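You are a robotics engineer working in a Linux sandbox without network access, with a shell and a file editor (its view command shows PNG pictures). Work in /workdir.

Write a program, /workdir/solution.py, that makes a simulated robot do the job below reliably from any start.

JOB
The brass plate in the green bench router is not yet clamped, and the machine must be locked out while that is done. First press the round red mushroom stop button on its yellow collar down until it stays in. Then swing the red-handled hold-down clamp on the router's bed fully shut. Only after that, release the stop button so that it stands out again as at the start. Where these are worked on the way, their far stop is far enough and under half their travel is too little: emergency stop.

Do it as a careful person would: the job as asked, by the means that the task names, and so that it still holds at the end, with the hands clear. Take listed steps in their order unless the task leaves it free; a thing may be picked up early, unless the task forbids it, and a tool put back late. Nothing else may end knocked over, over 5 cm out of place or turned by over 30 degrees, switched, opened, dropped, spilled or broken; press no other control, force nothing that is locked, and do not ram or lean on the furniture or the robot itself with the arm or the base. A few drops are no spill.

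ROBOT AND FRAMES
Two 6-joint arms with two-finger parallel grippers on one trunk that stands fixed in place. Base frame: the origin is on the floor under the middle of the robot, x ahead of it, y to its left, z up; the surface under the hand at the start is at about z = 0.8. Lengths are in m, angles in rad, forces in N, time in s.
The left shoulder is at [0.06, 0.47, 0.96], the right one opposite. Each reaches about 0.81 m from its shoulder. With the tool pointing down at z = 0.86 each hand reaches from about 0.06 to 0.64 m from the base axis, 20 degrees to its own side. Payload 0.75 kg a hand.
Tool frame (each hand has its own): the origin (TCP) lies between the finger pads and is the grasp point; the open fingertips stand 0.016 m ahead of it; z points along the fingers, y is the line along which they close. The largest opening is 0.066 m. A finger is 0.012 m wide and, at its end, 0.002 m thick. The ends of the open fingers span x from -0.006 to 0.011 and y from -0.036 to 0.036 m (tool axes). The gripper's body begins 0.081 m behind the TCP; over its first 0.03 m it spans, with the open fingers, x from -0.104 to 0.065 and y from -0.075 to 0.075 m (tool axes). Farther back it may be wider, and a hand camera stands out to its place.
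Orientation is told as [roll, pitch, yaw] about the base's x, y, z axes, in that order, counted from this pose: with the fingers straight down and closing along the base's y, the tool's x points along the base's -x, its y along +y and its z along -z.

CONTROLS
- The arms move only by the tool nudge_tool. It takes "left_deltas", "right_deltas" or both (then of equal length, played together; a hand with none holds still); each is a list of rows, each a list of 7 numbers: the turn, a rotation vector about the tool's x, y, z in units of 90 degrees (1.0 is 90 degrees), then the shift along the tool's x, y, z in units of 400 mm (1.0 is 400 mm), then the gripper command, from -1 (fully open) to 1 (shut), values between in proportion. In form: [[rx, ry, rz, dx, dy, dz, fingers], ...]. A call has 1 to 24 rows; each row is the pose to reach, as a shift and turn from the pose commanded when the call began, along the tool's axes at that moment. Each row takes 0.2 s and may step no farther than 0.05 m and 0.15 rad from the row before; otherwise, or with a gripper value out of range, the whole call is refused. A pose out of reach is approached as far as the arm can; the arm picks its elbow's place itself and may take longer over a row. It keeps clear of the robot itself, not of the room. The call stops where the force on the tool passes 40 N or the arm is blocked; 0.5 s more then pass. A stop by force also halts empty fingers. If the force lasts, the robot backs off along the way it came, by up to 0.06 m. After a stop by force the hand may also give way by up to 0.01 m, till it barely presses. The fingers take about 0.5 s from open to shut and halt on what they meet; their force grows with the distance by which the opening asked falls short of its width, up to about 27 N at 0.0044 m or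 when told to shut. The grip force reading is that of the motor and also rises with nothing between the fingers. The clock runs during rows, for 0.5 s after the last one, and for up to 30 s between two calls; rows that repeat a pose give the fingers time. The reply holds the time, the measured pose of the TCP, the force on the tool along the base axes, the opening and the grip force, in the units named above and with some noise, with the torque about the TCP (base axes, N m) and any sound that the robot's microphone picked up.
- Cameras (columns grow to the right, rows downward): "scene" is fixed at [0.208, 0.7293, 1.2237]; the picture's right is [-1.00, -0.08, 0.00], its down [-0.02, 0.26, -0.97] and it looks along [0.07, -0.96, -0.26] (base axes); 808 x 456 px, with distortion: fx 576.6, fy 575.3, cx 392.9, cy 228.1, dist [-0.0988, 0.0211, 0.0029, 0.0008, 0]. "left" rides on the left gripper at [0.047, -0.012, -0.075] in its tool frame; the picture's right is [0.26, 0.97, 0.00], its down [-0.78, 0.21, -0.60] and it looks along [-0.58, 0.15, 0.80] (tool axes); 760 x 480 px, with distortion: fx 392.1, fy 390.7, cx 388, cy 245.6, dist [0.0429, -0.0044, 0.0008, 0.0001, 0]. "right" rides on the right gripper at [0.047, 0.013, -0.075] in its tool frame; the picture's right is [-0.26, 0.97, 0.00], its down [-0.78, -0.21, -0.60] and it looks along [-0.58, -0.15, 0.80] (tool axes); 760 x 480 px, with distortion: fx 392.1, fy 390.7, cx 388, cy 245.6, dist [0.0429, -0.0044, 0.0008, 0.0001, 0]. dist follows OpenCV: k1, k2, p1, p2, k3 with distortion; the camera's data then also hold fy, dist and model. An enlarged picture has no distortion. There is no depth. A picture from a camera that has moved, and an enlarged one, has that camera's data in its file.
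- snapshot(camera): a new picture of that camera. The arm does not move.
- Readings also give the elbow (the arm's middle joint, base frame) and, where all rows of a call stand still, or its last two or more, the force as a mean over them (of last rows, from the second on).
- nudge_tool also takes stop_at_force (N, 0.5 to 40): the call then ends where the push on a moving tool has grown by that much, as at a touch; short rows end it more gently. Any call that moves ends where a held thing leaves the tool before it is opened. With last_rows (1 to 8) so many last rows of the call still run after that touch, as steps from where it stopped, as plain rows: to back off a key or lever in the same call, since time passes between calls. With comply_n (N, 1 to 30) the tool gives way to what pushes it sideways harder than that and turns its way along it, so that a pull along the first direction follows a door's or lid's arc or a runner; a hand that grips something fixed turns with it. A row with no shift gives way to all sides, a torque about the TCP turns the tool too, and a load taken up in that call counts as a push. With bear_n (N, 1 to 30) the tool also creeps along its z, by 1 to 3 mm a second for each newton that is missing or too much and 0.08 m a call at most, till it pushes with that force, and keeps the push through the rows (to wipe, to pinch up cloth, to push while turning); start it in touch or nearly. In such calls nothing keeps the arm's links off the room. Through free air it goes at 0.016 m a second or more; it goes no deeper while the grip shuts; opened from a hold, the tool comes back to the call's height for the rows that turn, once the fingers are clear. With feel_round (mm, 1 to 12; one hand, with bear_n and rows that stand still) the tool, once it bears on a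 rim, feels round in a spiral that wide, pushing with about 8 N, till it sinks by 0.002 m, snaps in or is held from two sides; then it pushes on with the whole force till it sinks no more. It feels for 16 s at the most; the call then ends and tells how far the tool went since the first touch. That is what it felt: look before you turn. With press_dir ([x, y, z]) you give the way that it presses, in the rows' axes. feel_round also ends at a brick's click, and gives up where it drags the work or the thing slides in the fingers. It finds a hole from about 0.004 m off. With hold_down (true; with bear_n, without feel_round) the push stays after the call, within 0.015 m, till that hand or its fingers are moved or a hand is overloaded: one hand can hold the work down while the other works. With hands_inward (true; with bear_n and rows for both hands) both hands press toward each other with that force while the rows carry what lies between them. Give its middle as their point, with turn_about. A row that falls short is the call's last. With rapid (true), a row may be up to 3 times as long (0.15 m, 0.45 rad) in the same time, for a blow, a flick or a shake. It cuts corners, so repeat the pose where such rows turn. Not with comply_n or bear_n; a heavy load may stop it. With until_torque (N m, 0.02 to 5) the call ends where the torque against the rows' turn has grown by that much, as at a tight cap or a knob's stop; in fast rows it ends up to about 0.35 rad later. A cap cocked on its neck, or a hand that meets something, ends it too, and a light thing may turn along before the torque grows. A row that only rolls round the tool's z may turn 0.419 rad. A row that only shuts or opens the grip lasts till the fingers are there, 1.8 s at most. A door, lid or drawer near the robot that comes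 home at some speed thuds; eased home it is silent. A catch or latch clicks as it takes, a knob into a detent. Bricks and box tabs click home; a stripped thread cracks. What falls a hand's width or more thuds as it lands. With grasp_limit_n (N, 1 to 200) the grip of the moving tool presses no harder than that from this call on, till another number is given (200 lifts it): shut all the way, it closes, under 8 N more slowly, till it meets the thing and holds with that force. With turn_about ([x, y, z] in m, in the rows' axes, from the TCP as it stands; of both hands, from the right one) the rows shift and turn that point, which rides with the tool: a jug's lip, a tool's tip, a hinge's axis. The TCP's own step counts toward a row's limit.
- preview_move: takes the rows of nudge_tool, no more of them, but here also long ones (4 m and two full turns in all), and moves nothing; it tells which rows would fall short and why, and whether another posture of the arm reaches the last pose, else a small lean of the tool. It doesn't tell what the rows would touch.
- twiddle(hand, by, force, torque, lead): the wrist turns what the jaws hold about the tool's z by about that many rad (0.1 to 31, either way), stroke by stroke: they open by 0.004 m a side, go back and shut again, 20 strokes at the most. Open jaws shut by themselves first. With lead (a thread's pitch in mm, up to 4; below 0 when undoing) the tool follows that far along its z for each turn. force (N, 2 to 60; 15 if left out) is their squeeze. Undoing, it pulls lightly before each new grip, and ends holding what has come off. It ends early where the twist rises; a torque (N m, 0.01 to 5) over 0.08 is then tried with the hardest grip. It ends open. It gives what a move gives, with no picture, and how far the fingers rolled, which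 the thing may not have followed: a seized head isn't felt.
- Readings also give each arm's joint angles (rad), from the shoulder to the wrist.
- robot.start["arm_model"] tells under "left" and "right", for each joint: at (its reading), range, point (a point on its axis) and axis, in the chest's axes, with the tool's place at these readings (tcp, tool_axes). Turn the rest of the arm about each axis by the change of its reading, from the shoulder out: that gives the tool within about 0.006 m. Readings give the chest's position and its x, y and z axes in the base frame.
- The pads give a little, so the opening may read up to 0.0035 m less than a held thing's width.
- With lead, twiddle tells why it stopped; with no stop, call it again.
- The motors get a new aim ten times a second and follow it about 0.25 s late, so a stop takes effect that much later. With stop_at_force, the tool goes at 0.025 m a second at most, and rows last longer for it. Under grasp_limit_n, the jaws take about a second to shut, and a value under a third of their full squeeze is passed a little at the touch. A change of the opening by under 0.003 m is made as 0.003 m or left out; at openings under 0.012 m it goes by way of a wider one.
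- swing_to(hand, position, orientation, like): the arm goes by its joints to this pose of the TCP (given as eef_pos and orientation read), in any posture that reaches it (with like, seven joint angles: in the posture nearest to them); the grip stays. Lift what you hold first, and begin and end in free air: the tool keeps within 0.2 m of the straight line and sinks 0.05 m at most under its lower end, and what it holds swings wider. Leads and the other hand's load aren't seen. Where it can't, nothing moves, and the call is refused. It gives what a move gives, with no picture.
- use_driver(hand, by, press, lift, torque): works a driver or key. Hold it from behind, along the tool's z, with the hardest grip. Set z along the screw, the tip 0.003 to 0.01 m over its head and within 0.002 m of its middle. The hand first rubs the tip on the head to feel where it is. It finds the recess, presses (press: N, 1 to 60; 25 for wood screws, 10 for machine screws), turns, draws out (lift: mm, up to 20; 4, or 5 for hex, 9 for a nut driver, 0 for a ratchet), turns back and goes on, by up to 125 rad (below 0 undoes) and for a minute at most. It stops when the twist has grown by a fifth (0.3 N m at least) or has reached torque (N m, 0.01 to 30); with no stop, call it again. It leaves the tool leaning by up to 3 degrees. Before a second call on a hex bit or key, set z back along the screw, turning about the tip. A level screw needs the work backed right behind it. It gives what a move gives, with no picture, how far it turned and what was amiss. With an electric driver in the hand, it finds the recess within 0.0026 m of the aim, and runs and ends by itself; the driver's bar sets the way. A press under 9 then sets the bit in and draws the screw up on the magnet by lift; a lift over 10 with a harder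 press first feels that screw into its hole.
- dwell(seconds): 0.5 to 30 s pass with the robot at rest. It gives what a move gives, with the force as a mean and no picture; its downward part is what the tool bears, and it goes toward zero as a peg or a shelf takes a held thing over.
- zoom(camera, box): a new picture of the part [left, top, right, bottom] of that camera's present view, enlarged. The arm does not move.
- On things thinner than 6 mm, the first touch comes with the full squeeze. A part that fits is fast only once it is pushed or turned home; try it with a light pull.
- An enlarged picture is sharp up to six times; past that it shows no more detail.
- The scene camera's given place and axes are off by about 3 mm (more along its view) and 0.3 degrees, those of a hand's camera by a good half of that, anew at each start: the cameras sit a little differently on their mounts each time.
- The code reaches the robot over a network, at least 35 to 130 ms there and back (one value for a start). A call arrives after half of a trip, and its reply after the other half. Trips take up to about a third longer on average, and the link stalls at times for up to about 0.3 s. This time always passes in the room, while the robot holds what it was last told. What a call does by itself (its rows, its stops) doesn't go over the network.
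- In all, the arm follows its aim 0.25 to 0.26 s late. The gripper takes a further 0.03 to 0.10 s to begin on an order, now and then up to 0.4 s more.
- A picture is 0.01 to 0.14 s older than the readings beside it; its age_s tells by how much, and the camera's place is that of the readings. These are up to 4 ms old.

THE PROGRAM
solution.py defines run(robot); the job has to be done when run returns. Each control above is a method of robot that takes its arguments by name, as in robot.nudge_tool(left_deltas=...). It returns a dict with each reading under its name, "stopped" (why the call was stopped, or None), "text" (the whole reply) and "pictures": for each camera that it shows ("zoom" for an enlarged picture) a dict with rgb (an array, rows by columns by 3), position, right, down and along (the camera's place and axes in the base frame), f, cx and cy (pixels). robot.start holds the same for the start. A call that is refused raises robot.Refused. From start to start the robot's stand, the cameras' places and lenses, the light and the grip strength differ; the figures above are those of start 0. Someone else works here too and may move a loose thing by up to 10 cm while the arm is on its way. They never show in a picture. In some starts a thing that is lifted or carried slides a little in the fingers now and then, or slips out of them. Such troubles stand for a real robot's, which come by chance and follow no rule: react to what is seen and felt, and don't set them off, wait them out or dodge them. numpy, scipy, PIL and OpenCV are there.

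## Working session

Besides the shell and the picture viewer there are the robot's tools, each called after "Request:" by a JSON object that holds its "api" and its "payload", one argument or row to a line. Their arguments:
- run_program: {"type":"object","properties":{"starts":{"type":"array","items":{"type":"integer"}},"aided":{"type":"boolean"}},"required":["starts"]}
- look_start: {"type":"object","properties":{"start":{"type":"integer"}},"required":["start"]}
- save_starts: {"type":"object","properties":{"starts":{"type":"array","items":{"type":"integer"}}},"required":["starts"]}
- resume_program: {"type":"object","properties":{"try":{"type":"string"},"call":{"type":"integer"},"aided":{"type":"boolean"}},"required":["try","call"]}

Start 0 reads:
time_s: 0.0
left_eef_pos: [0.3077, 0.1758, 1.1008]
left_orientation: [0.009, 0.005, 0.0]
left_ft_force: [0.5, 1.0, 0.4]
left_ft_torque: [-0.03, 0.01, -0.03]
left_grip_width: 0.066
left_grasp_force: 0.2
left_joint angles: [0.871, 0.105, 0.0, 1.306, 0.0, 1.742, 0.869]
left_elbow: [0.118, 0.401, 1.2521]
right_eef_pos: [0.2772, -0.0855, 1.0992]
right_orientation: [-0.01, 0.007, 0.0]
right_ft_force: [0.7, 0.8, -0.1]
right_ft_torque: [-0.09, 0.07, -0.02]
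right_grip_width: 0.066
right_grasp_force: 0.1
right_joint angles: [1.056, 0.33, 0.0, 0.991, 0.002, 1.834, 1.056]
right_elbow: [0.1351, -0.3362, 1.225]
chest position: [-0.0002, -0.0, 0.9599]
chest axes: [[1.0, 0.0, 0.0], [0.0, 1.0, 0.0], [0.0, 0.0, 1.0]]
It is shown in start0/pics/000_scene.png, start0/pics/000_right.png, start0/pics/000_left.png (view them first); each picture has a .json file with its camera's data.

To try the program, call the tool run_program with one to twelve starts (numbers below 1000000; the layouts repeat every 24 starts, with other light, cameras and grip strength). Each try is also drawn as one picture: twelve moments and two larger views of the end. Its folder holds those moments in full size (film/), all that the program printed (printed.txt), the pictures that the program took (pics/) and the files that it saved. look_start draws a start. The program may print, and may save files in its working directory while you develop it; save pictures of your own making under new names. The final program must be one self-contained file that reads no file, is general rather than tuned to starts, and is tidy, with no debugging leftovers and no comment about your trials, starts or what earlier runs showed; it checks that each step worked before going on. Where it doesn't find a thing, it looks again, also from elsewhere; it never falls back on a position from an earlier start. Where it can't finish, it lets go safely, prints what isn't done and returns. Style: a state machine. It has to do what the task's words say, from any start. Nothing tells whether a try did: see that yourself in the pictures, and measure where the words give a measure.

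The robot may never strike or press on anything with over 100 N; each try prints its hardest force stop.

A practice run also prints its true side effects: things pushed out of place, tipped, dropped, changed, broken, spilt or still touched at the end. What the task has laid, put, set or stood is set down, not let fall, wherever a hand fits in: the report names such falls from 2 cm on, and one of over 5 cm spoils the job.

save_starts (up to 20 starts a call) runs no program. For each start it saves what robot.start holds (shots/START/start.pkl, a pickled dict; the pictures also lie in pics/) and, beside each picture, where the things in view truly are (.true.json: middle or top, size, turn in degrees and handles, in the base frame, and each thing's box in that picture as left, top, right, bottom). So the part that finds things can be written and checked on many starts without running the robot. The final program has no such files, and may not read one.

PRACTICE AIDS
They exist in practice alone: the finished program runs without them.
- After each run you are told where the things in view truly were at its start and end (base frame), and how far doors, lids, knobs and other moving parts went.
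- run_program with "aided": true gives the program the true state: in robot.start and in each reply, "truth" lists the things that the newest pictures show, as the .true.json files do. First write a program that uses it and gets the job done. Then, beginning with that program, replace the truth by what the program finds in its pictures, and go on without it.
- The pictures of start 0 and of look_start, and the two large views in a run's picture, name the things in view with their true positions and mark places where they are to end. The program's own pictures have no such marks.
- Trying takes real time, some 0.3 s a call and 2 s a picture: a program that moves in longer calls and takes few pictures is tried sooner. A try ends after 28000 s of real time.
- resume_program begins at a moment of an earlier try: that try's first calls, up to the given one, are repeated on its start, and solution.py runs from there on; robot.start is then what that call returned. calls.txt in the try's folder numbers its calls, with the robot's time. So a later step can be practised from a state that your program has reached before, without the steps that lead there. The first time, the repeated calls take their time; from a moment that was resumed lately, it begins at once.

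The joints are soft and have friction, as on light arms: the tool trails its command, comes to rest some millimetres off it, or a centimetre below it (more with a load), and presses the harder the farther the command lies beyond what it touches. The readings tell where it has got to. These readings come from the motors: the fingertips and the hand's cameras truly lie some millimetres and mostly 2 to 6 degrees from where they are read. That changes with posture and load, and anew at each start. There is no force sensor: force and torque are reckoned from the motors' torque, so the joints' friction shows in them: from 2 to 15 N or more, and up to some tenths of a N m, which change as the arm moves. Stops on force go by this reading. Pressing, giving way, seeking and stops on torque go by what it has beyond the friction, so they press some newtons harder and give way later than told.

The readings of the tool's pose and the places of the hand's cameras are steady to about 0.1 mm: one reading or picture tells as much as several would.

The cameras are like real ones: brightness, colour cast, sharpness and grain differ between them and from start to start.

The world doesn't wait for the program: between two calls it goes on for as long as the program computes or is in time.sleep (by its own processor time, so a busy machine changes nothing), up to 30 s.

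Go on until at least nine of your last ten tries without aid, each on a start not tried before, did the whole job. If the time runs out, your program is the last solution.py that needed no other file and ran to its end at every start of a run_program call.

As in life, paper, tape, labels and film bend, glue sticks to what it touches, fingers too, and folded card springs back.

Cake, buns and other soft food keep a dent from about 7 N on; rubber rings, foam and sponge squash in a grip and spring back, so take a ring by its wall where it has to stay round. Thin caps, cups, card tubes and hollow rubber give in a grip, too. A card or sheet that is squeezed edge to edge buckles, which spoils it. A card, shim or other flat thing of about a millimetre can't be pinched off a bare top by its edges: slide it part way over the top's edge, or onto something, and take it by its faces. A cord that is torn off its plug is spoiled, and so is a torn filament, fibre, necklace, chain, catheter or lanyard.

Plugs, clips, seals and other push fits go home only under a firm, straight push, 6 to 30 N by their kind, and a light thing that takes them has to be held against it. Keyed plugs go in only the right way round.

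```bash
cd /workdir; ls -laR . | head -50; cat start0/pics/*.json; nproc; python3 --version
```

```text
.:
total 16
drwxr-xr-x  4 agent agent 4096 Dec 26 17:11 .
drwxr-xr-x 22 root  root  4096 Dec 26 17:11 ..
drwxr-xr-x  2 agent agent 4096 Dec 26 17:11 pics
drwxr-xr-x  3 agent agent 4096 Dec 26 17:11 start0

./pics:
total 8
drwxr-xr-x 2 agent agent 4096 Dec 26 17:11 .
drwxr-xr-x 4 agent agent 4096 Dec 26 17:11 ..

./start0:
total 12
drwxr-xr-x 3 agent agent 4096 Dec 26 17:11 .
drwxr-xr-x 4 agent agent 4096 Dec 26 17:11 ..
drwxr-xr-x 2 agent agent 4096 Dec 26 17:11 pics

./start0/pics:
total 1480
drwxr-xr-x 2 agent agent   4096 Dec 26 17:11 .
drwxr-xr-x 3 agent agent   4096 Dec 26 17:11 ..
-rw-r--r-- 1 agent agent    271 Jan  1  1970 000_left.json
-rw-r--r-- 1 agent agent 488586 Jan  1  1970 000_left.png
-rw-r--r-- 1 agent agent    278 Jan  1  1970 000_right.json
-rw-r--r-- 1 agent agent 462486 Jan  1  1970 000_right.png
-rw-r--r-- 1 agent agent    274 Jan  1  1970 000_scene.json
-rw-r--r-- 1 agent agent 540204 Jan  1  1970 000_scene.png
{"position": [0.26, 0.1639, 1.1763], "right": [-0.2557, 0.9667, 0.0095], "down": [0.7783, 0.2, 0.5952], "along": [0.5736, 0.1595, -0.8034], "f": 392.1, "cx": 388.0, "cy": 245.6, "fy": 390.7, "dist": [0.0429, -0.0044, 0.0008, 0.0001, 0], "model": "radial", "age_s": 0.027}{"position": [0.2311, -0.0721, 1.174], "right": [0.2556, 0.9667, -0.0112], "down": [0.7789, -0.1991, 0.5947], "along": [0.5727, -0.1608, -0.8038], "f": 392.1, "cx": 388.0, "cy": 245.6, "fy": 390.7, "dist": [0.0429, -0.0044, 0.0008, 0.0001, 0], "model": "radial", "age_s": 0.024}{"position": [0.208, 0.7293, 1.2237], "right": [-0.9971, -0.0755, 0.0], "down": [-0.0197, 0.26, -0.9654], "along": [0.0729, -0.9627, -0.2607], "f": 576.6, "cx": 392.9, "cy": 228.1, "fy": 575.3, "dist":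 [-0.0988, 0.0211, 0.0029, 0.0008, 0], "model": "radial", "age_s": 0.047}2
Python 3.13.15
```

View /workdir/start0/pics/000_scene.png

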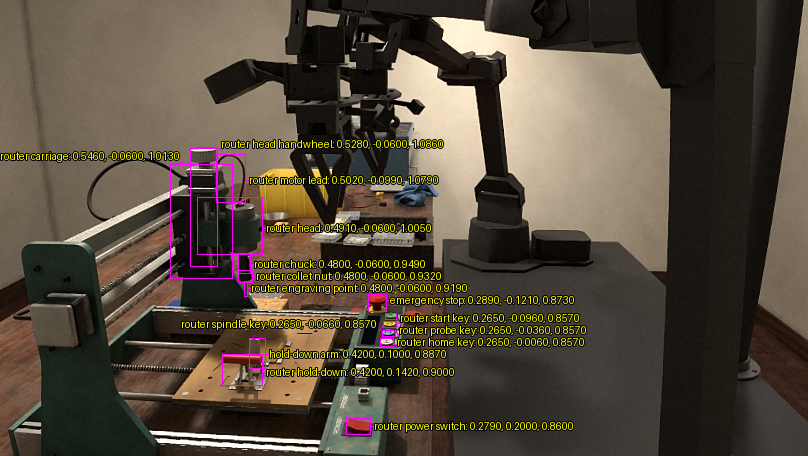

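View /workdir/start0/pics/000_right.png

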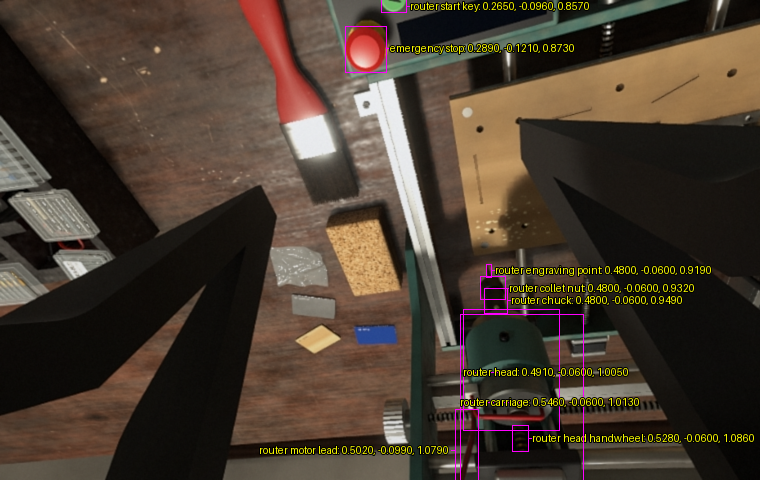

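View /workdir/start0/pics/000_left.png

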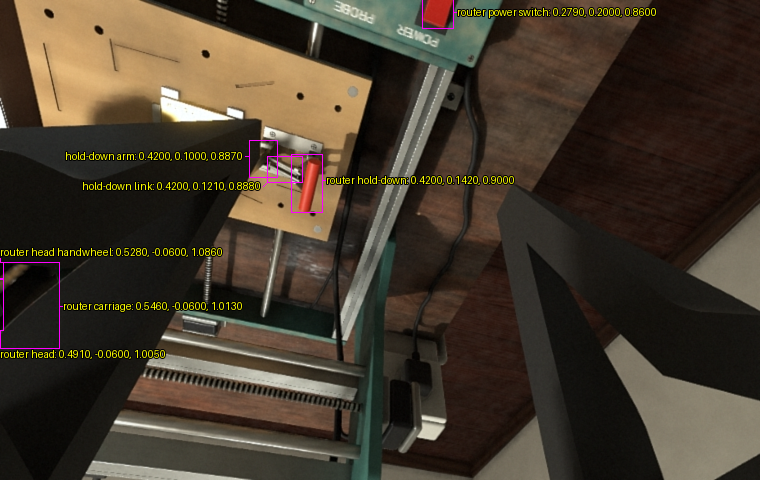

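Request:
{"api": "save_starts", "payload": {
  "starts": [0,1,2,3,4,5,6,7,8,9,10,11,12,13,14,15,16,17,18,19]
}}

```text
shots/0: start.pkl, pics/000_scene.true.json, pics/000_right.true.json, pics/000_left.true.json
shots/1: start.pkl, pics/000_scene.true.json, pics/000_right.true.json, pics/000_left.true.json
shots/2: start.pkl, pics/000_scene.true.json, pics/000_right.true.json, pics/000_left.true.json
shots/3: start.pkl, pics/000_scene.true.json, pics/000_right.true.json, pics/000_left.true.json
shots/4: start.pkl, pics/000_scene.true.json, pics/000_right.true.json, pics/000_left.true.json
shots/5: start.pkl, pics/000_scene.true.json, pics/000_right.true.json, pics/000_left.true.json
shots/6: start.pkl, pics/000_scene.true.json, pics/000_right.true.json, pics/000_left.true.json
shots/7: start.pkl, pics/000_scene.true.json, pics/000_right.true.json, pics/000_left.true.json
shots/8: start.pkl, pics/000_scene.true.json, pics/000_right.true.json, pics/000_left.true.json
shots/9: start.pkl, pics/000_scene.true.json, pics/000_right.true.json, pics/000_left.true.json
shots/10: start.pkl, pics/000_scene.true.json, pics/000_right.true.json, pics/000_left.true.json
shots/11: start.pkl, pics/000_scene.true.json, pics/000_right.true.json, pics/000_left.true.json
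shots/12: start.pkl, pics/000_scene.true.json, pics/000_right.true.json, pics/000_left.true.json
shots/13: start.pkl, pics/000_scene.true.json, pics/000_right.true.json, pics/000_left.true.json
shots/14: start.pkl, pics/000_scene.true.json, pics/000_right.true.json, pics/000_left.true.json
shots/15: start.pkl, pics/000_scene.true.json, pics/000_right.true.json, pics/000_left.true.json
shots/16: start.pkl, pics/000_scene.true.json, pics/000_right.true.json, pics/000_left.true.json
shots/17: start.pkl, pics/000_scene.true.json, pics/000_right.true.json, pics/000_left.true.json
shots/18: start.pkl, pics/000_scene.true.json, pics/000_right.true.json, pics/000_left.true.json
shots/19: start.pkl, pics/000_scene.true.json, pics/000_right.true.json, pics/000_left.true.json
```

Request:
{"api": "save_starts", "payload": {
  "starts": [20,21,22,23]
}}

```text
shots/20: start.pkl, pics/000_scene.true.json, pics/000_right.true.json, pics/000_left.true.json
shots/21: start.pkl, pics/000_scene.true.json, pics/000_right.true.json, pics/000_left.true.json
shots/22: start.pkl, pics/000_scene.true.json, pics/000_right.true.json, pics/000_left.true.json
shots/23: start.pkl, pics/000_scene.true.json, pics/000_right.true.json, pics/000_left.true.json
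```

```bash
cd /workdir; ls shots/0 shots/0/pics; cat shots/0/pics/000_scene.true.json; echo; python3 -c "
import pickle,pprint
d=pickle.load(open('shots/0/start.pkl','rb'))
for k,v in d.items():
    if k=='pictures':
        for c,p in v.items(): print(c,{a:(b if a!='rgb' else b.shape) for a,b in p.items()})
    else: print(k,repr(v))
"; pip list 2>/dev/null
```

```text
shots/0:
pics
start.pkl

shots/0/pics:
000_left.json
000_left.png
000_left.true.json
000_right.json
000_right.png
000_right.true.json
000_scene.json
000_scene.png
000_scene.true.json
{"time_s": 0.0, "things": [{"name": "emergency stop", "centre": [0.289, -0.121, 0.873], "handles": [[0.289, -0.121, 0.875]], "moves": "slides", "axis": [0.0, 0.0, -1.0], "now": 0.0, "shut_open": [0.0, 0.006], "box": [368, 294, 386, 311]}, {"name": "router hold-down", "centre": [0.42, 0.142, 0.9], "handles": [[0.42, 0.144, 0.904]], "moves": "turns", "axis": [-1.0, 0.0, 0.0], "pivot": [0.42, 0.14, 0.874], "now": 63.0, "shut_open": [0.0, 63.0], "box": [222, 354, 262, 385]}, {"name": "router motor lead", "centre": [0.502, -0.099, 1.079], "corners": [[0.526, -0.107, 1.093], [0.528, -0.084, 1.079], [0.488, -0.089, 1.045], [0.486, -0.104, 1.089]], "top_z": 1.105, "box": [216, 154, 245, 202]}, {"name": "router head", "centre": [0.491, -0.06, 1.005], "moves": "slides", "axis": [0.0, 0.0, -1.0], "now": 0.0, "shut_open": [0.0, 0.038], "box": [197, 197, 262, 254]}, {"name": "router start key", "centre": [0.265, -0.096, 0.857], "handles": [[0.265, -0.096, 0.859]], "moves": "slides", "axis": [0.0, 0.0, -1.0], "now": -0.0, "shut_open": [0.0, 0.002], "box": [385, 313, 396, 319]}, {"name": "router spindle key", "centre": [0.265, -0.066, 0.857], "handles": [[0.265, -0.066, 0.859]], "moves": "slides", "axis": [0.0, 0.0, -1.0], "now": -0.0, "shut_open":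 [0.0, 0.002], "box": [383, 321, 396, 327]}, {"name": "router power switch", "centre": [0.279, 0.2, 0.86], "handles": [[0.279, 0.2, 0.862]], "moves": "turns", "axis": [0.0, 1.0, 0.0], "pivot": [0.28, 0.2, 0.857], "now": -0.0, "shut_open": [0.0, 24.0], "box": [346, 418, 370, 434]}, {"name": "hold-down link", "centre": [0.42, 0.121, 0.888], "moves": "turns", "axis": [-1.0, 0.0, 0.0], "pivot": [0.42, 0.133, 0.893], "now": -99.8, "shut_open": [0.0, -100.0]}, {"name": "router probe key", "centre": [0.265, -0.036, 0.857], "handles": [[0.265, -0.036, 0.859]], "moves": "slides", "axis": [0.0, 0.0, -1.0], "now": -0.0, "shut_open": [0.0, 0.002], "box": [382, 330, 395, 336]}, {"name": "router head handwheel", "centre": [0.528, -0.06, 1.086], "handles": [[0.528, -0.06, 1.112]], "moves": "turns", "axis": [0.0, 0.0, 1.0], "pivot": [0.528, -0.06, 1.096], "now": 0.0, "shut_open": [0.0, 360.0], "box": [190, 148, 217, 266]}, {"name": "router chuck", "centre": [0.48, -0.06, 0.949], "moves": "turns", "axis": [0.0, 0.0, -1.0], "pivot": [0.48, -0.06, 1.003], "now": 0.0, "shut_open": [0.0, 360.0], "box": [238, 253, 250, 273]}, {"name": "hold-down arm", "centre": [0.42, 0.1, 0.887], "moves": "turns", "axis": [-1.0, 0.0, 0.0], "pivot": [0.42, 0.102, 0.874], "now": 80.3, "shut_open": [0.0, 81.0], "box": [249, 338, 265, 368]}, {"name": "router home key", "centre": [0.265, -0.006, 0.857], "handles": [[0.265, -0.006, 0.859]], "moves": "slides", "axis": [0.0, 0.0, -1.0], "now": -0.0, "shut_open": [0.0, 0.002], "box": [380, 338, 393, 346]}, {"name": "router collet nut", "centre": [0.48, -0.06, 0.932], "size": [0.019, 0.019, 0.012], "yaw": 90.0, "tilt": 180, "foot_top_z": [0.925, 0.938], "box": [238, 270, 252, 282]}, {"name": "router engraving point", "centre": [0.48, -0.06, 0.919], "size": [0.003, 0.003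, 0.038], "yaw": 90.0, "tilt": 180, "foot_top_z": [0.9, 0.938], "box": [244, 281, 247, 296]}, {"name": "router carriage", "centre": [0.546, -0.06, 1.013], "moves": "slides", "axis": [0.0, -1.0, 0.0], "now": 0.11, "shut_open": [-0.12, 0.12], "box": [170, 164, 232, 278]}]}
stopped None
text 'time_s: 0.0\nleft_eef_pos: [0.3077, 0.1758, 1.1008]\nleft_orientation: [0.009, 0.005, 0.0]\nleft_ft_force: [0.5, 1.0, 0.4]\nleft_ft_torque: [-0.03, 0.01, -0.03]\nleft_grip_width: 0.066\nleft_grasp_force: 0.2\nleft_joint angles: [0.871, 0.105, 0.0, 1.306, 0.0, 1.742, 0.869]\nleft_elbow: [0.118, 0.401, 1.2521]\nright_eef_pos: [0.2772, -0.0855, 1.0992]\nright_orientation: [-0.01, 0.007, 0.0]\nright_ft_force: [0.7, 0.8, -0.1]\nright_ft_torque: [-0.09, 0.07, -0.02]\nright_grip_width: 0.066\nright_grasp_force: 0.1\nright_joint angles: [1.056, 0.33, 0.0, 0.991, 0.002, 1.834, 1.056]\nright_elbow: [0.1351, -0.3362, 1.225]\nchest position: [-0.0002, -0.0, 0.9599]\nchest axes: [[1.0, 0.0, 0.0], [0.0, 1.0, 0.0], [0.0, 0.0, 1.0]]'
time_s 0.0
left_eef_pos [0.3077, 0.1758, 1.1008]
left_orientation [0.009, 0.005, 0.0]
left_ft_force [0.5, 1.0, 0.4]
left_ft_torque [-0.03, 0.01, -0.03]
left_grip_width 0.066
left_grasp_force 0.2
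left_joint angles [0.871, 0.105, 0.0, 1.306, 0.0, 1.742, 0.869]
left_elbow [0.118, 0.401, 1.2521]
right_eef_pos [0.2772, -0.0855, 1.0992]
right_orientation [-0.01, 0.007, 0.0]
right_ft_force [0.7, 0.8, -0.1]
right_ft_torque [-0.09, 0.07, -0.02]
right_grip_width 0.066
right_grasp_force 0.1
right_joint angles [1.056, 0.33, 0.0, 0.991, 0.002, 1.834, 1.056]
right_elbow [0.1351, -0.3362, 1.225]
chest position [-0.0002, -0.0, 0.9599]
chest axes [[1.0, 0.0, 0.0], [0.0, 1.0, 0.0], [0.0, 0.0, 1.0]]
scene {'position': array([0.208 , 0.7293, 1.2237]), 'right': array([-0.9971, -0.0755,  0.    ]), 'down': array([-0.0197,  0.26  , -0.9654]), 'along': array([ 0.0729, -0.9627, -0.2607]), 'f': 576.6, 'cx': 392.9, 'cy': 228.1, 'fy': 575.3, 'dist': array([-0.0988,  0.0211,  0.0029,  0.0008,  0.    ]), 'model': 'radial', 'age_s': 0.047, 'rgb': (456, 808, 3)}
right {'position': array([ 0.2311, -0.0721,  1.174 ]), 'right': array([ 0.2556,  0.9667, -0.0112]), 'down': array([ 0.7789, -0.1991,  0.5947]), 'along': array([ 0.5727, -0.1608, -0.8038]), 'f': 392.1, 'cx': 388.0, 'cy': 245.6, 'fy': 390.7, 'dist': array([ 0.0429, -0.0044,  0.0008,  0.0001,  0.    ]), 'model': 'radial', 'age_s': 0.024, 'rgb': (480, 760, 3)}
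left {'position': array([0.26  , 0.1639, 1.1763]), 'right': array([-0.2557,  0.9667,  0.0095]), 'down': array([0.7783, 0.2   , 0.5952]), 'along': array([ 0.5736,  0.1595, -0.8034]), 'f': 392.1, 'cx': 388.0, 'cy': 245.6, 'fy': 390.7, 'dist': array([ 0.0429, -0.0044,  0.0008,  0.0001,  0.    ]), 'model': 'radial', 'age_s': 0.027, 'rgb': (480, 760, 3)}
arm_model {'left': {'at': [0.87127, 0.10437, 0.0, 1.30463, -0.00035, 1.74254, 0.8697], 'range': [[-3.05433, 3.05433], [-1.81514, 1.22173], [0.0, 0.0], [0.03491, 3.10669], [-3.05433, 3.05433], [-1.8326, 2.19911], [-3.05433, 3.05433]], 'point': [[0.06, 0.47, -0.048], [0.06, 0.47, 0.0], [0.06, 0.47, 0.0], [0.1183, 0.4008, 0.2922], [0.2454, 0.2497, 0.3244], [0.3089, 0.1742, 0.3404], [0.3083, 0.175, 0.2357]], 'axis': [[0.0, 0.0, -1.0], [0.7651, 0.6439, 0.0], [0.0, 0.0, 0.0], [0.7651, 0.6439, 0.0], [-0.6355, 0.7551, -0.161], [0.7651, 0.6439, 0.0004], [0.0062, -0.008, 0.9999]], 'slides': [False, False, False, False, False, False, False], 'tcp': [0.3078, 0.1758, 0.1407], 'tool_axes': [[-1.0, 0.0007, 0.0054], [0.0007, 1.0, 0.008], [-0.0054, 0.008, -1.0]]}, 'right': {'at': [1.05645, 0.32934, 0.0, 0.99065, 0.00105, 1.83469, 1.05558], 'range': [[-3.05433, 3.05433], [-1.81514, 1.22173], [0.0, 0.0], [0.03491, 3.10669], [-3.05433, 3.05433], [-1.8326, 2.19911], [-3.05433, 3.05433]], 'point': [[0.06, -0.47, -0.0481], [0.06, -0.47, 0.0], [0.06, -0.47, 0.0], [0.1355, -0.3365, 0.2646], [0.2308, -0.1678, 0.3142], [0.2785, -0.0835, 0.3391], [0.2777, -0.0846, 0.2343]], 'axis': [[0.0, 0.0, 1.0], [-0.8706, 0.492, 0.0], [0.0, 0.0, 0.0], [-0.8706, 0.492, 0.0], [0.4766, 0.8434, 0.2481], [-0.8707, 0.4918, 0.001], [-0.0073, -0.0109, -0.9999]], 'slides': [False, False, False, False, False, False, False], 'tcp': [0.2771, -0.0856, 0.1393], 'tool_axes': [[-1.0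, -0.0002, 0.0066], [-0.0003, 0.9999, -0.0109], [-0.0065, -0.0109, -0.9999]]}}
```

```bash
cd /workdir; python3 -c "
import json,pickle,numpy as np
for s in range(24):
    T={}
    for c in ['scene','left','right']:
        for t in json.load(open(f'shots/{s}/pics/000_{c}.true.json'))['things']: T[t['name']]=t
    d=pickle.load(open(f'shots/{s}/start.pkl','rb'))
    e=T.get('emergency stop');h=T.get('router hold-down');a=T.get('hold-down arm');p=T.get('router power switch');hd=T.get('router head')
    print(s,'E',e and e['handles'],e and e['shut_open'],'H',h and (h['handles'],h['pivot'],h['axis'],h['now'],h['shut_open']),'A',a and a['pivot'],'P',p and p['centre'],'head',hd and hd['centre'])
    print('    ',d['left_eef_pos'],d['right_eef_pos'],d['pictures']['scene']['position'],d['pictures']['scene']['along'],d['pictures']['scene']['f'],d['pictures']['left']['f'],d['chest position'],d['arm_model']['left']['point'][1])
    print('    ',[k for k in T if not k.startswith('router') and 'hold-down' not in k])
"
python3 -c "
from PIL import Image
for c in ['scene','left','right']:
  for part in range(2):
    ims=[Image.open(f'/workdir/shots/{s}/pics/000_{c}.png') for s in range(part*12,part*12+12)]
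    w,h=ims[0].size; w2,h2=w*2//3,h*2//3
    M=Image.new('RGB',(w2*3,h2*4))
    for i,im in enumerate(ims): M.paste(im.resize((w2,h2)),(i%3*w2,i//3*h2))
    M.save(f'/tmp/m_{c}_{part}.png')
"
```

```text
0 E [[0.289, -0.121, 0.875]] [0.0, 0.006] H ([[0.42, 0.144, 0.904]], [0.42, 0.14, 0.874], [-1.0, 0.0, 0.0], 63.0, [0.0, 63.0]) A [0.42, 0.102, 0.874] P [0.279, 0.2, 0.86] head [0.491, -0.06, 1.005]
     [0.3077, 0.1758, 1.1008] [0.2772, -0.0855, 1.0992] [0.208  0.7293 1.2237] [ 0.0729 -0.9627 -0.2607] 576.6 392.1 [-0.0002, -0.0, 0.9599] [0.06, 0.47, 0.0]
     ['emergency stop']
1 E [[0.289, -0.221, 0.875]] [0.0, 0.006] H ([[0.42, 0.044, 0.904]], [0.42, 0.04, 0.874], [-1.0, 0.0, 0.0], 63.0, [0.0, 63.0]) A [0.42, 0.002, 0.874] P [0.279, 0.1, 0.86] head [0.491, -0.16, 1.005]
     [0.2774, 0.085, 1.1202] [0.2816, -0.2151, 1.1448] [ 0.2978 -0.7505  1.2526] [-0.1195  0.9283 -0.3522] 576.6 392.1 [-0.0001, -0.0, 0.96] [0.06, 0.47, 0.0]
     ['emergency stop']
2 E [[0.289, -0.171, 0.875]] [0.0, 0.006] H ([[0.42, 0.094, 0.904]], [0.42, 0.09, 0.874], [-1.0, 0.0, 0.0], 63.0, [0.0, 63.0]) A [0.42, 0.052, 0.874] P [0.279, 0.15, 0.86] head [0.491, -0.11, 1.005]
     [0.2671, 0.1132, 1.101] [0.2676, -0.1126, 1.1003] [0.671  0.5351 1.1744] [-0.6141 -0.7625 -0.2038] 553.8 392.1 [-0.0003, 0.0001, 0.9601] [0.06, 0.47, 0.0]
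     ['emergency stop']
3 E [[0.289, -0.121, 0.875]] [0.0, 0.006] H ([[0.42, 0.144, 0.904]], [0.42, 0.14, 0.874], [-1.0, 0.0, 0.0], 63.0, [0.0, 63.0]) A [0.42, 0.102, 0.874] P [0.279, 0.2, 0.86] head [0.491, -0.06, 1.005]
     [0.2594, 0.1296, 1.1002] [0.2745, -0.0948, 1.1003] [0.8347 0.3037 1.3459] [-0.7961 -0.4032 -0.4512] 510.8 392.1 [-0.0, 0.0002, 0.96] [0.06, 0.47, 0.0]
     ['emergency stop']
4 E [[0.289, -0.221, 0.875]] [0.0, 0.006] H ([[0.42, 0.044, 0.904]], [0.42, 0.04, 0.874], [-1.0, 0.0, 0.0], 63.0, [0.0, 63.0]) A [0.42, 0.002, 0.874] P [0.279, 0.1, 0.86] head [0.491, -0.16, 1.005]
     [0.2786, 0.0813, 1.0995] [0.337, -0.2486, 1.1008] [-0.3321 -0.4484  1.3094] [ 0.7961  0.4999 -0.341 ] 576.6 392.1 [-0.0, -0.0002, 0.9602] [0.06, 0.47, 0.0]
     ['emergency stop']
5 E [[0.289, -0.171, 0.875]] [0.0, 0.006] H ([[0.42, 0.094, 0.904]], [0.42, 0.09, 0.874], [-1.0, 0.0, 0.0], 63.0, [0.0, 63.0]) A [0.42, 0.052, 0.874] P [0.279, 0.15, 0.86] head [0.491, -0.11, 1.005]
     [0.2684, 0.1097, 1.1006] [0.264, -0.12, 1.1278] [ 0.1882 -0.7424  1.1899] [ 0.0148  0.979  -0.2035] 546.5 392.1 [-0.0, -0.0001, 0.9601] [0.06, 0.47, 0.0]
     ['emergency stop', 'brass blank']
6 E [[0.289, -0.121, 0.875]] [0.0, 0.006] H ([[0.42, 0.144, 0.904]], [0.42, 0.14, 0.874], [-1.0, 0.0, 0.0], 63.0, [0.0, 63.0]) A [0.42, 0.102, 0.874] P [0.279, 0.2, 0.86] head [0.491, -0.06, 1.005]
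     [0.2629, 0.1218, 1.1007] [0.2789, -0.0806, 1.0994] [0.0932 0.7135 1.1831] [ 0.3113 -0.9247 -0.2192] 576.6 392.1 [-0.0, -0.0001, 0.96] [0.06, 0.47, 0.0]
     ['emergency stop']
7 E [[0.289, -0.221, 0.875]] [0.0, 0.006] H ([[0.42, 0.044, 0.904]], [0.42, 0.04, 0.874], [-1.0, 0.0, 0.0], 63.0, [0.0, 63.0]) A [0.42, 0.002, 0.874] P [0.279, 0.1, 0.86] head [0.491, -0.16, 1.005]
     [0.2777, 0.0859, 1.1003] [0.3056, -0.1795, 1.1008] [-0.3593 -0.4339  1.2234] [ 0.8335  0.5043 -0.2257] 576.6 392.1 [0.0001, 0.0, 0.9601] [0.06, 0.47, 0.0]
     ['emergency stop']
8 E [[0.289, -0.171, 0.875]] [0.0, 0.006] H ([[0.42, 0.094, 0.904]], [0.42, 0.09, 0.874], [-1.0, 0.0, 0.0], 63.0, [0.0, 63.0]) A [0.42, 0.052, 0.874] P [0.279, 0.15, 0.86] head [0.491, -0.11, 1.005]
     [0.2667, 0.1152, 1.1003] [0.2673, -0.1132, 1.1233] [0.4457 0.6119 1.3211] [-0.2468 -0.879  -0.4081] 576.6 392.1 [-0.0, -0.0001, 0.9602] [0.06, 0.47, 0.0]
     ['emergency stop']
9 E [[0.289, -0.121, 0.875]] [0.0, 0.006] H ([[0.42, 0.144, 0.904]], [0.42, 0.14, 0.874], [-1.0, 0.0, 0.0], 63.0, [0.0, 63.0]) A [0.42, 0.102, 0.874] P [0.279, 0.2, 0.86] head [0.491, -0.06, 1.005]
     [0.2687, 0.1096, 1.0996] [0.2796, -0.0772, 1.0996] [-0.2451  0.5526  1.1658] [ 0.6426 -0.7558 -0.1259] 576.6 392.1 [-0.0, 0.0, 0.9602] [0.06, 0.47, 0.0]
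     ['emergency stop']
10 E [[0.289, -0.221, 0.875]] [0.0, 0.006] H ([[0.42, 0.044, 0.904]], [0.42, 0.04, 0.874], [-1.0, 0.0, 0.0], 63.0, [0.0, 63.0]) A [0.42, 0.002, 0.874] P [0.279, 0.1, 0.86] head [0.491, -0.16, 1.005]
     [0.2865, 0.0469, 1.0991] [0.3241, -0.2652, 1.1012] [-0.2493 -0.5453  1.3422] [ 0.6862  0.6119 -0.3935] 576.6 392.1 [-0.0, -0.0, 0.96] [0.06, 0.47, 0.0]
     ['emergency stop']
11 E [[0.289, -0.171, 0.875]] [0.0, 0.006] H ([[0.42, 0.094, 0.904]], [0.42, 0.09, 0.874], [-1.0, 0.0, 0.0], 63.0, [0.0, 63.0]) A [0.42, 0.052, 0.874] P [0.279, 0.15, 0.86] head [0.491, -0.11, 1.005]
     [0.2702, 0.1062, 1.0998] [0.3067, -0.1774, 1.1007] [0.464  0.6323 1.243 ] [-0.2745 -0.9105 -0.3094] 576.6 392.1 [0.0002, 0.0001, 0.9599] [0.06, 0.47, 0.0]
     ['emergency stop']
12 E [[0.289, -0.121, 0.875]] [0.0, 0.006] H ([[0.42, 0.144, 0.904]], [0.42, 0.14, 0.874], [-1.0, 0.0, 0.0], 63.0, [0.0, 63.0]) A [0.42, 0.102, 0.874] P [0.279, 0.2, 0.86] head [0.491, -0.06, 1.005]
     [0.2659, 0.116, 1.1003] [0.265, -0.1179, 1.1006] [0.448  0.684  1.2246] [-0.2458 -0.9341 -0.2588] 569.7 392.1 [0.0001, 0.0002, 0.96] [0.06, 0.47, 0.0]
     ['emergency stop', 'brass blank']
13 E [[0.289, -0.221, 0.875]] [0.0, 0.006] H ([[0.42, 0.044, 0.904]], [0.42, 0.04, 0.874], [-1.0, 0.0, 0.0], 63.0, [0.0, 63.0]) A [0.42, 0.002, 0.874] P [0.279, 0.1, 0.86] head [0.491, -0.16, 1.005]
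     [0.2837, 0.0624, 1.0993] [0.2986, -0.1904, 1.1008] [-0.3335 -0.465   1.2405] [ 0.7996  0.5451 -0.2519] 576.6 392.1 [0.0, 0.0001, 0.9601] [0.06, 0.47, 0.0]
     ['emergency stop']
14 E [[0.289, -0.171, 0.875]] [0.0, 0.006] H ([[0.42, 0.094, 0.904]], [0.42, 0.09, 0.874], [-1.0, 0.0, 0.0], 63.0, [0.0, 63.0]) A [0.42, 0.052, 0.874] P [0.279, 0.15, 0.86] head [0.491, -0.11, 1.005]
     [0.2722, 0.1002, 1.1002] [0.2596, -0.1291, 1.1] [0.5807 0.5436 1.333 ] [-0.4677 -0.7795 -0.4166] 520.8 392.1 [0.0, -0.0001, 0.9602] [0.06, 0.47, 0.0]
     ['emergency stop']
15 E [[0.289, -0.121, 0.875]] [0.0, 0.006] H ([[0.42, 0.144, 0.904]], [0.42, 0.14, 0.874], [-1.0, 0.0, 0.0], 63.0, [0.0, 63.0]) A [0.42, 0.102, 0.874] P [0.279, 0.2, 0.86] head [0.491, -0.06, 1.005]
     [0.2984, 0.1913, 1.1005] [0.277, -0.0858, 1.1001] [-0.2186 -0.5448  1.175 ] [ 0.6374  0.7528 -0.1641] 576.6 392.1 [0.0001, -0.0, 0.9599] [0.06, 0.47, 0.0]
     ['emergency stop']
16 E [[0.289, -0.221, 0.875]] [0.0, 0.006] H ([[0.42, 0.044, 0.904]], [0.42, 0.04, 0.874], [-1.0, 0.0, 0.0], 63.0, [0.0, 63.0]) A [0.42, 0.002, 0.874] P [0.279, 0.1, 0.86] head [0.491, -0.16, 1.005]
     [0.2793, 0.0786, 1.0992] [0.3109, -0.1699, 1.1229] [-0.21   -0.6028  1.2246] [ 0.6265  0.7248 -0.2867] 576.6 392.1 [0.0001, -0.0002, 0.9598] [0.06, 0.47, 0.0]
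     ['emergency stop']
17 E [[0.289, -0.171, 0.875]] [0.0, 0.006] H ([[0.42, 0.094, 0.904]], [0.42, 0.09, 0.874], [-1.0, 0.0, 0.0], 63.0, [0.0, 63.0]) A [0.42, 0.052, 0.874] P [0.279, 0.15, 0.86] head [0.491, -0.11, 1.005]
     [0.2777, 0.0865, 1.0998] [0.269, -0.11, 1.0998] [-0.201   0.5375  1.1988] [ 0.5868 -0.7855 -0.1967] 576.6 392.1 [0.0, 0.0002, 0.9599] [0.06, 0.47, 0.0]
     ['emergency stop']
18 E [[0.289, -0.221, 0.875]] [0.0, 0.006] H ([[0.42, 0.044, 0.904]], [0.42, 0.04, 0.874], [-1.0, 0.0, 0.0], 63.0, [0.0, 63.0]) A [0.42, 0.002, 0.874] P [0.279, 0.1, 0.86] head [0.491, -0.16, 1.005]
     [0.2842, 0.0584, 1.0996] [0.2918, -0.2005, 1.1004] [-0.2585 -0.5416  1.2702] [ 0.7004  0.6468 -0.3019] 576.6 392.1 [-0.0, -0.0, 0.9599] [0.06, 0.47, 0.0]
     ['emergency stop']
19 E [[0.289, -0.171, 0.875]] [0.0, 0.006] H ([[0.42, 0.094, 0.904]], [0.42, 0.09, 0.874], [-1.0, 0.0, 0.0], 63.0, [0.0, 63.0]) A [0.42, 0.052, 0.874] P [0.279, 0.15, 0.86] head [0.491, -0.11, 1.005]
     [0.2811, 0.0726, 1.0992] [0.2676, -0.1122, 1.1003] [ 0.4852 -0.6917  1.2118] [-0.3674  0.8981 -0.2416] 541.2 392.1 [-0.0, -0.0001, 0.9601] [0.06, 0.47, 0.0]
     ['emergency stop']
20 E [[0.289, -0.221, 0.875]] [0.0, 0.006] H ([[0.42, 0.044, 0.904]], [0.42, 0.04, 0.874], [-1.0, 0.0, 0.0], 63.0, [0.0, 63.0]) A None P [0.279, 0.1, 0.86] head [0.491, -0.16, 1.005]
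     [0.2775, 0.086, 1.1291] [0.3039, -0.1828, 1.1001] [-0.276  -0.5174  1.2819] [ 0.7235  0.6137 -0.3161] 576.6 392.1 [0.0, 0.0001, 0.96] [0.06, 0.47, 0.0]
     ['emergency stop']
21 E [[0.289, -0.171, 0.875]] [0.0, 0.006] H ([[0.42, 0.094, 0.904]], [0.42, 0.09, 0.874], [-1.0, 0.0, 0.0], 63.0, [0.0, 63.0]) A [0.42, 0.052, 0.874] P [0.279, 0.15, 0.86] head [0.491, -0.11, 1.005]
     [0.2785, 0.082, 1.0994] [0.3121, -0.1674, 1.1002] [-0.1526  0.5718  1.1966] [ 0.5219 -0.836  -0.1696] 576.6 392.1 [-0.0002, -0.0002, 0.96] [0.06, 0.47, 0.0]
     ['emergency stop']
22 E [[0.289, -0.221, 0.875]] [0.0, 0.006] H ([[0.42, 0.044, 0.904]], [0.42, 0.04, 0.874], [-1.0, 0.0, 0.0], 63.0, [0.0, 63.0]) A [0.42, 0.002, 0.874] P [0.279, 0.1, 0.86] head [0.491, -0.16, 1.005]
     [0.2847, 0.0578, 1.0999] [0.3019, -0.1852, 1.1007] [0.5597 0.5187 1.3212] [-0.4362 -0.797  -0.4178] 575.7 392.1 [-0.0001, -0.0001, 0.9601] [0.06, 0.47, 0.0]
     ['emergency stop']
23 E [[0.289, -0.171, 0.875]] [0.0, 0.006] H ([[0.42, 0.094, 0.904]], [0.42, 0.09, 0.874], [-1.0, 0.0, 0.0], 63.0, [0.0, 63.0]) A [0.42, 0.052, 0.874] P [0.279, 0.15, 0.86] head [0.491, -0.11, 1.005]
     [0.2773, 0.0862, 1.0994] [0.3146, -0.1627, 1.1002] [-0.1475 -0.5985  1.3055] [ 0.5118  0.7689 -0.3831] 576.6 392.1 [-0.0, -0.0, 0.9601] [0.06, 0.47, 0.0]
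     ['emergency stop']
```

View /tmp/m_scene_0.png

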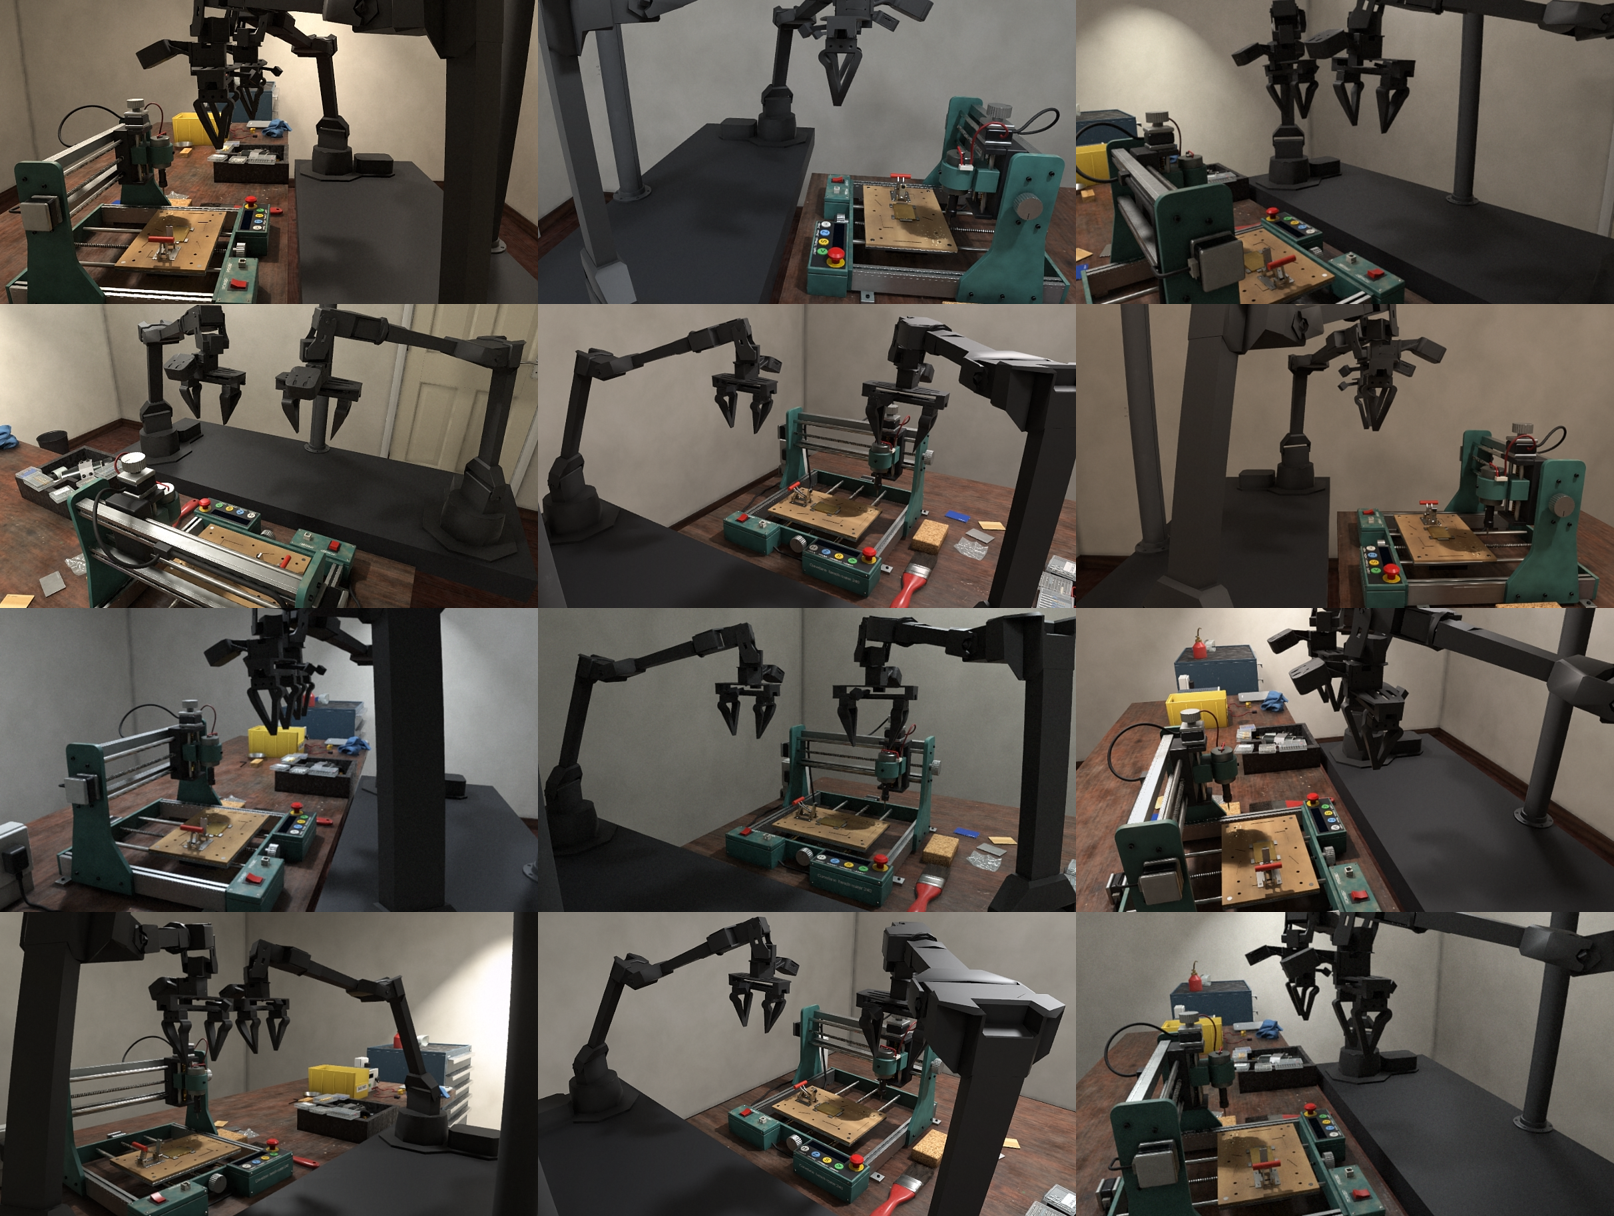

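View /tmp/m_left_0.png

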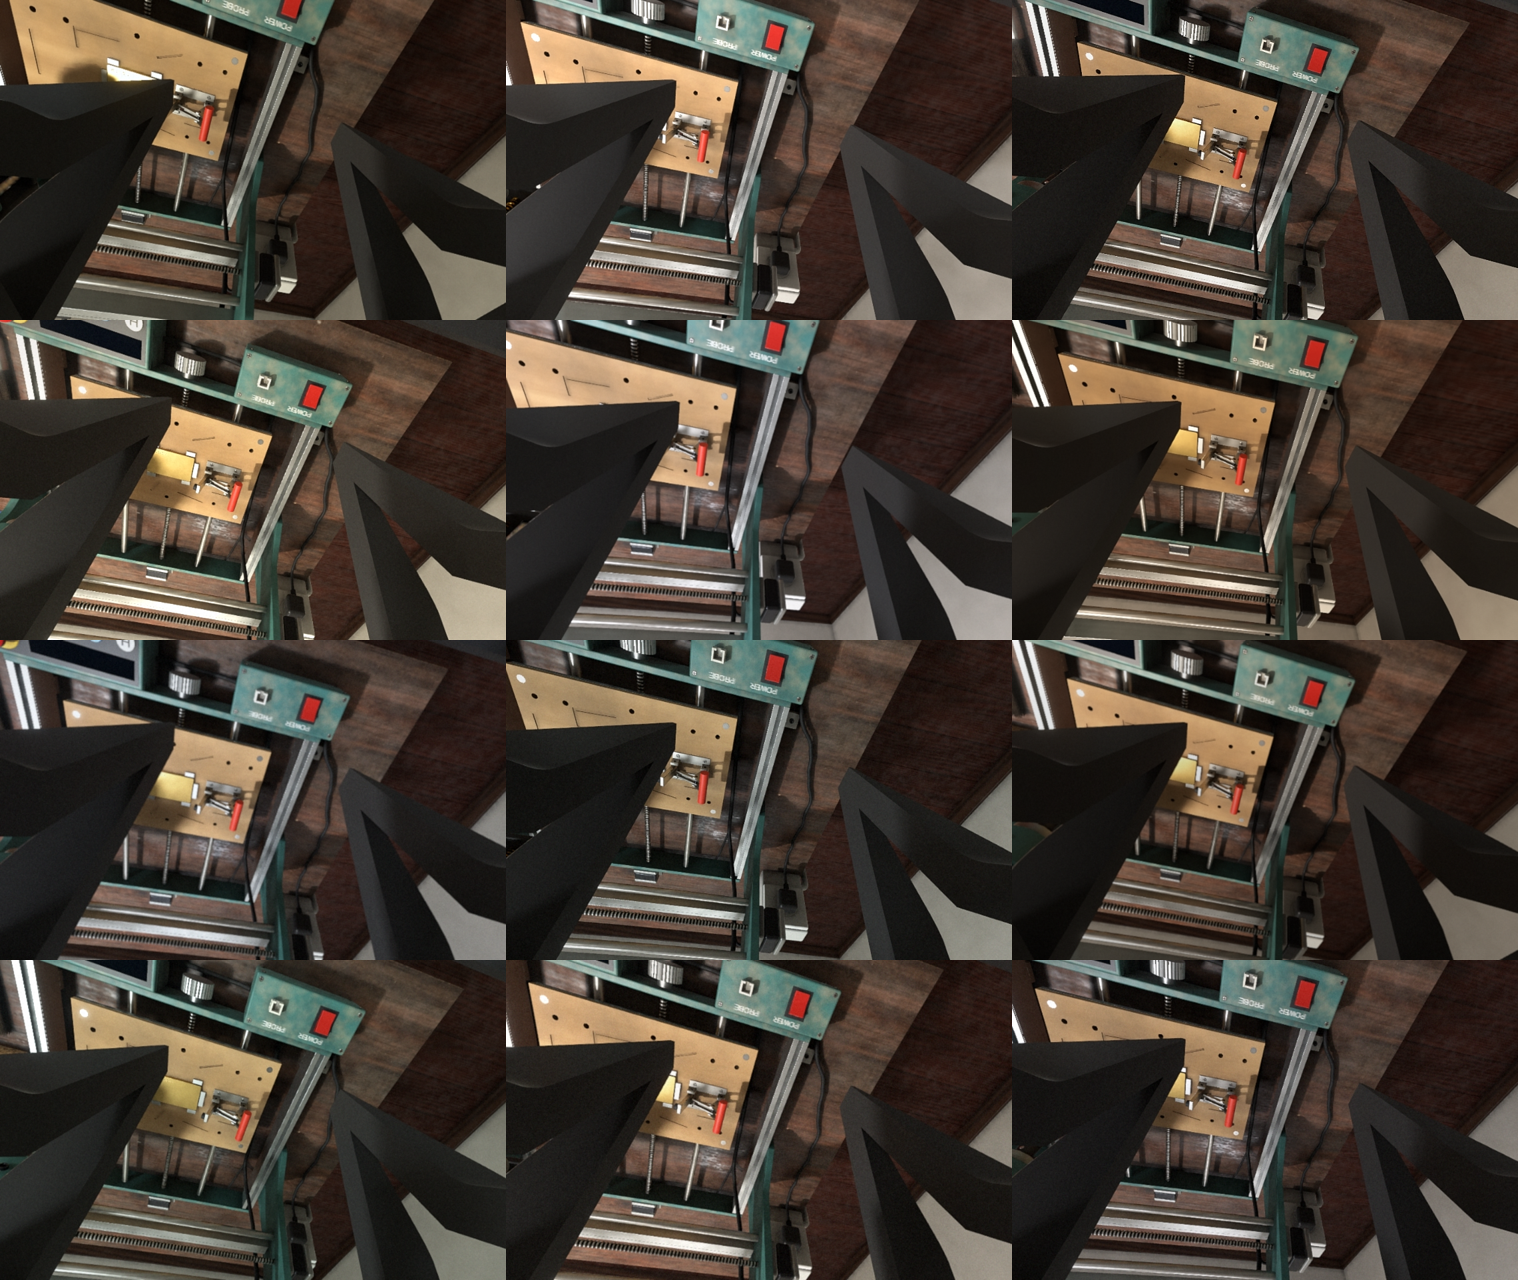

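```bash
cd /workdir; cat > solution.py <<'EOF'
import numpy as np
def proj(p, X):
    d=np.array(X)-p['position']; z=d@p['along']
    return p['cx']+p['f']*(d@p['right'])/z, p['cy']+p['f']*(d@p['down'])/z
def run(robot):
    T={t['name']:t for t in robot.start['truth']} if isinstance(robot.start['truth'],list) else robot.start['truth']
    print(type(robot.start['truth']), robot.start['truth'])
    P=robot.start['pictures']
    for name in ['emergency stop','router hold-down']:
        for cam in ['scene','left','right']:
            u,v=proj(P[cam],T[name]['centre'])
            h,w=P[cam]['rgb'].shape[:2]
            if 0<u<w and 0<v<h:
                u=min(max(u,65),w-65); v=min(max(v,45),h-45)
                r=robot.zoom(camera=cam,box=[int(u-65),int(v-45),int(u+65),int(v+45)])
                print(name,cam,r['text'],{k:(v if k!='rgb' else v.shape) for k,v in r['pictures']['zoom'].items()})
EOF
```

```text
(no output)
```

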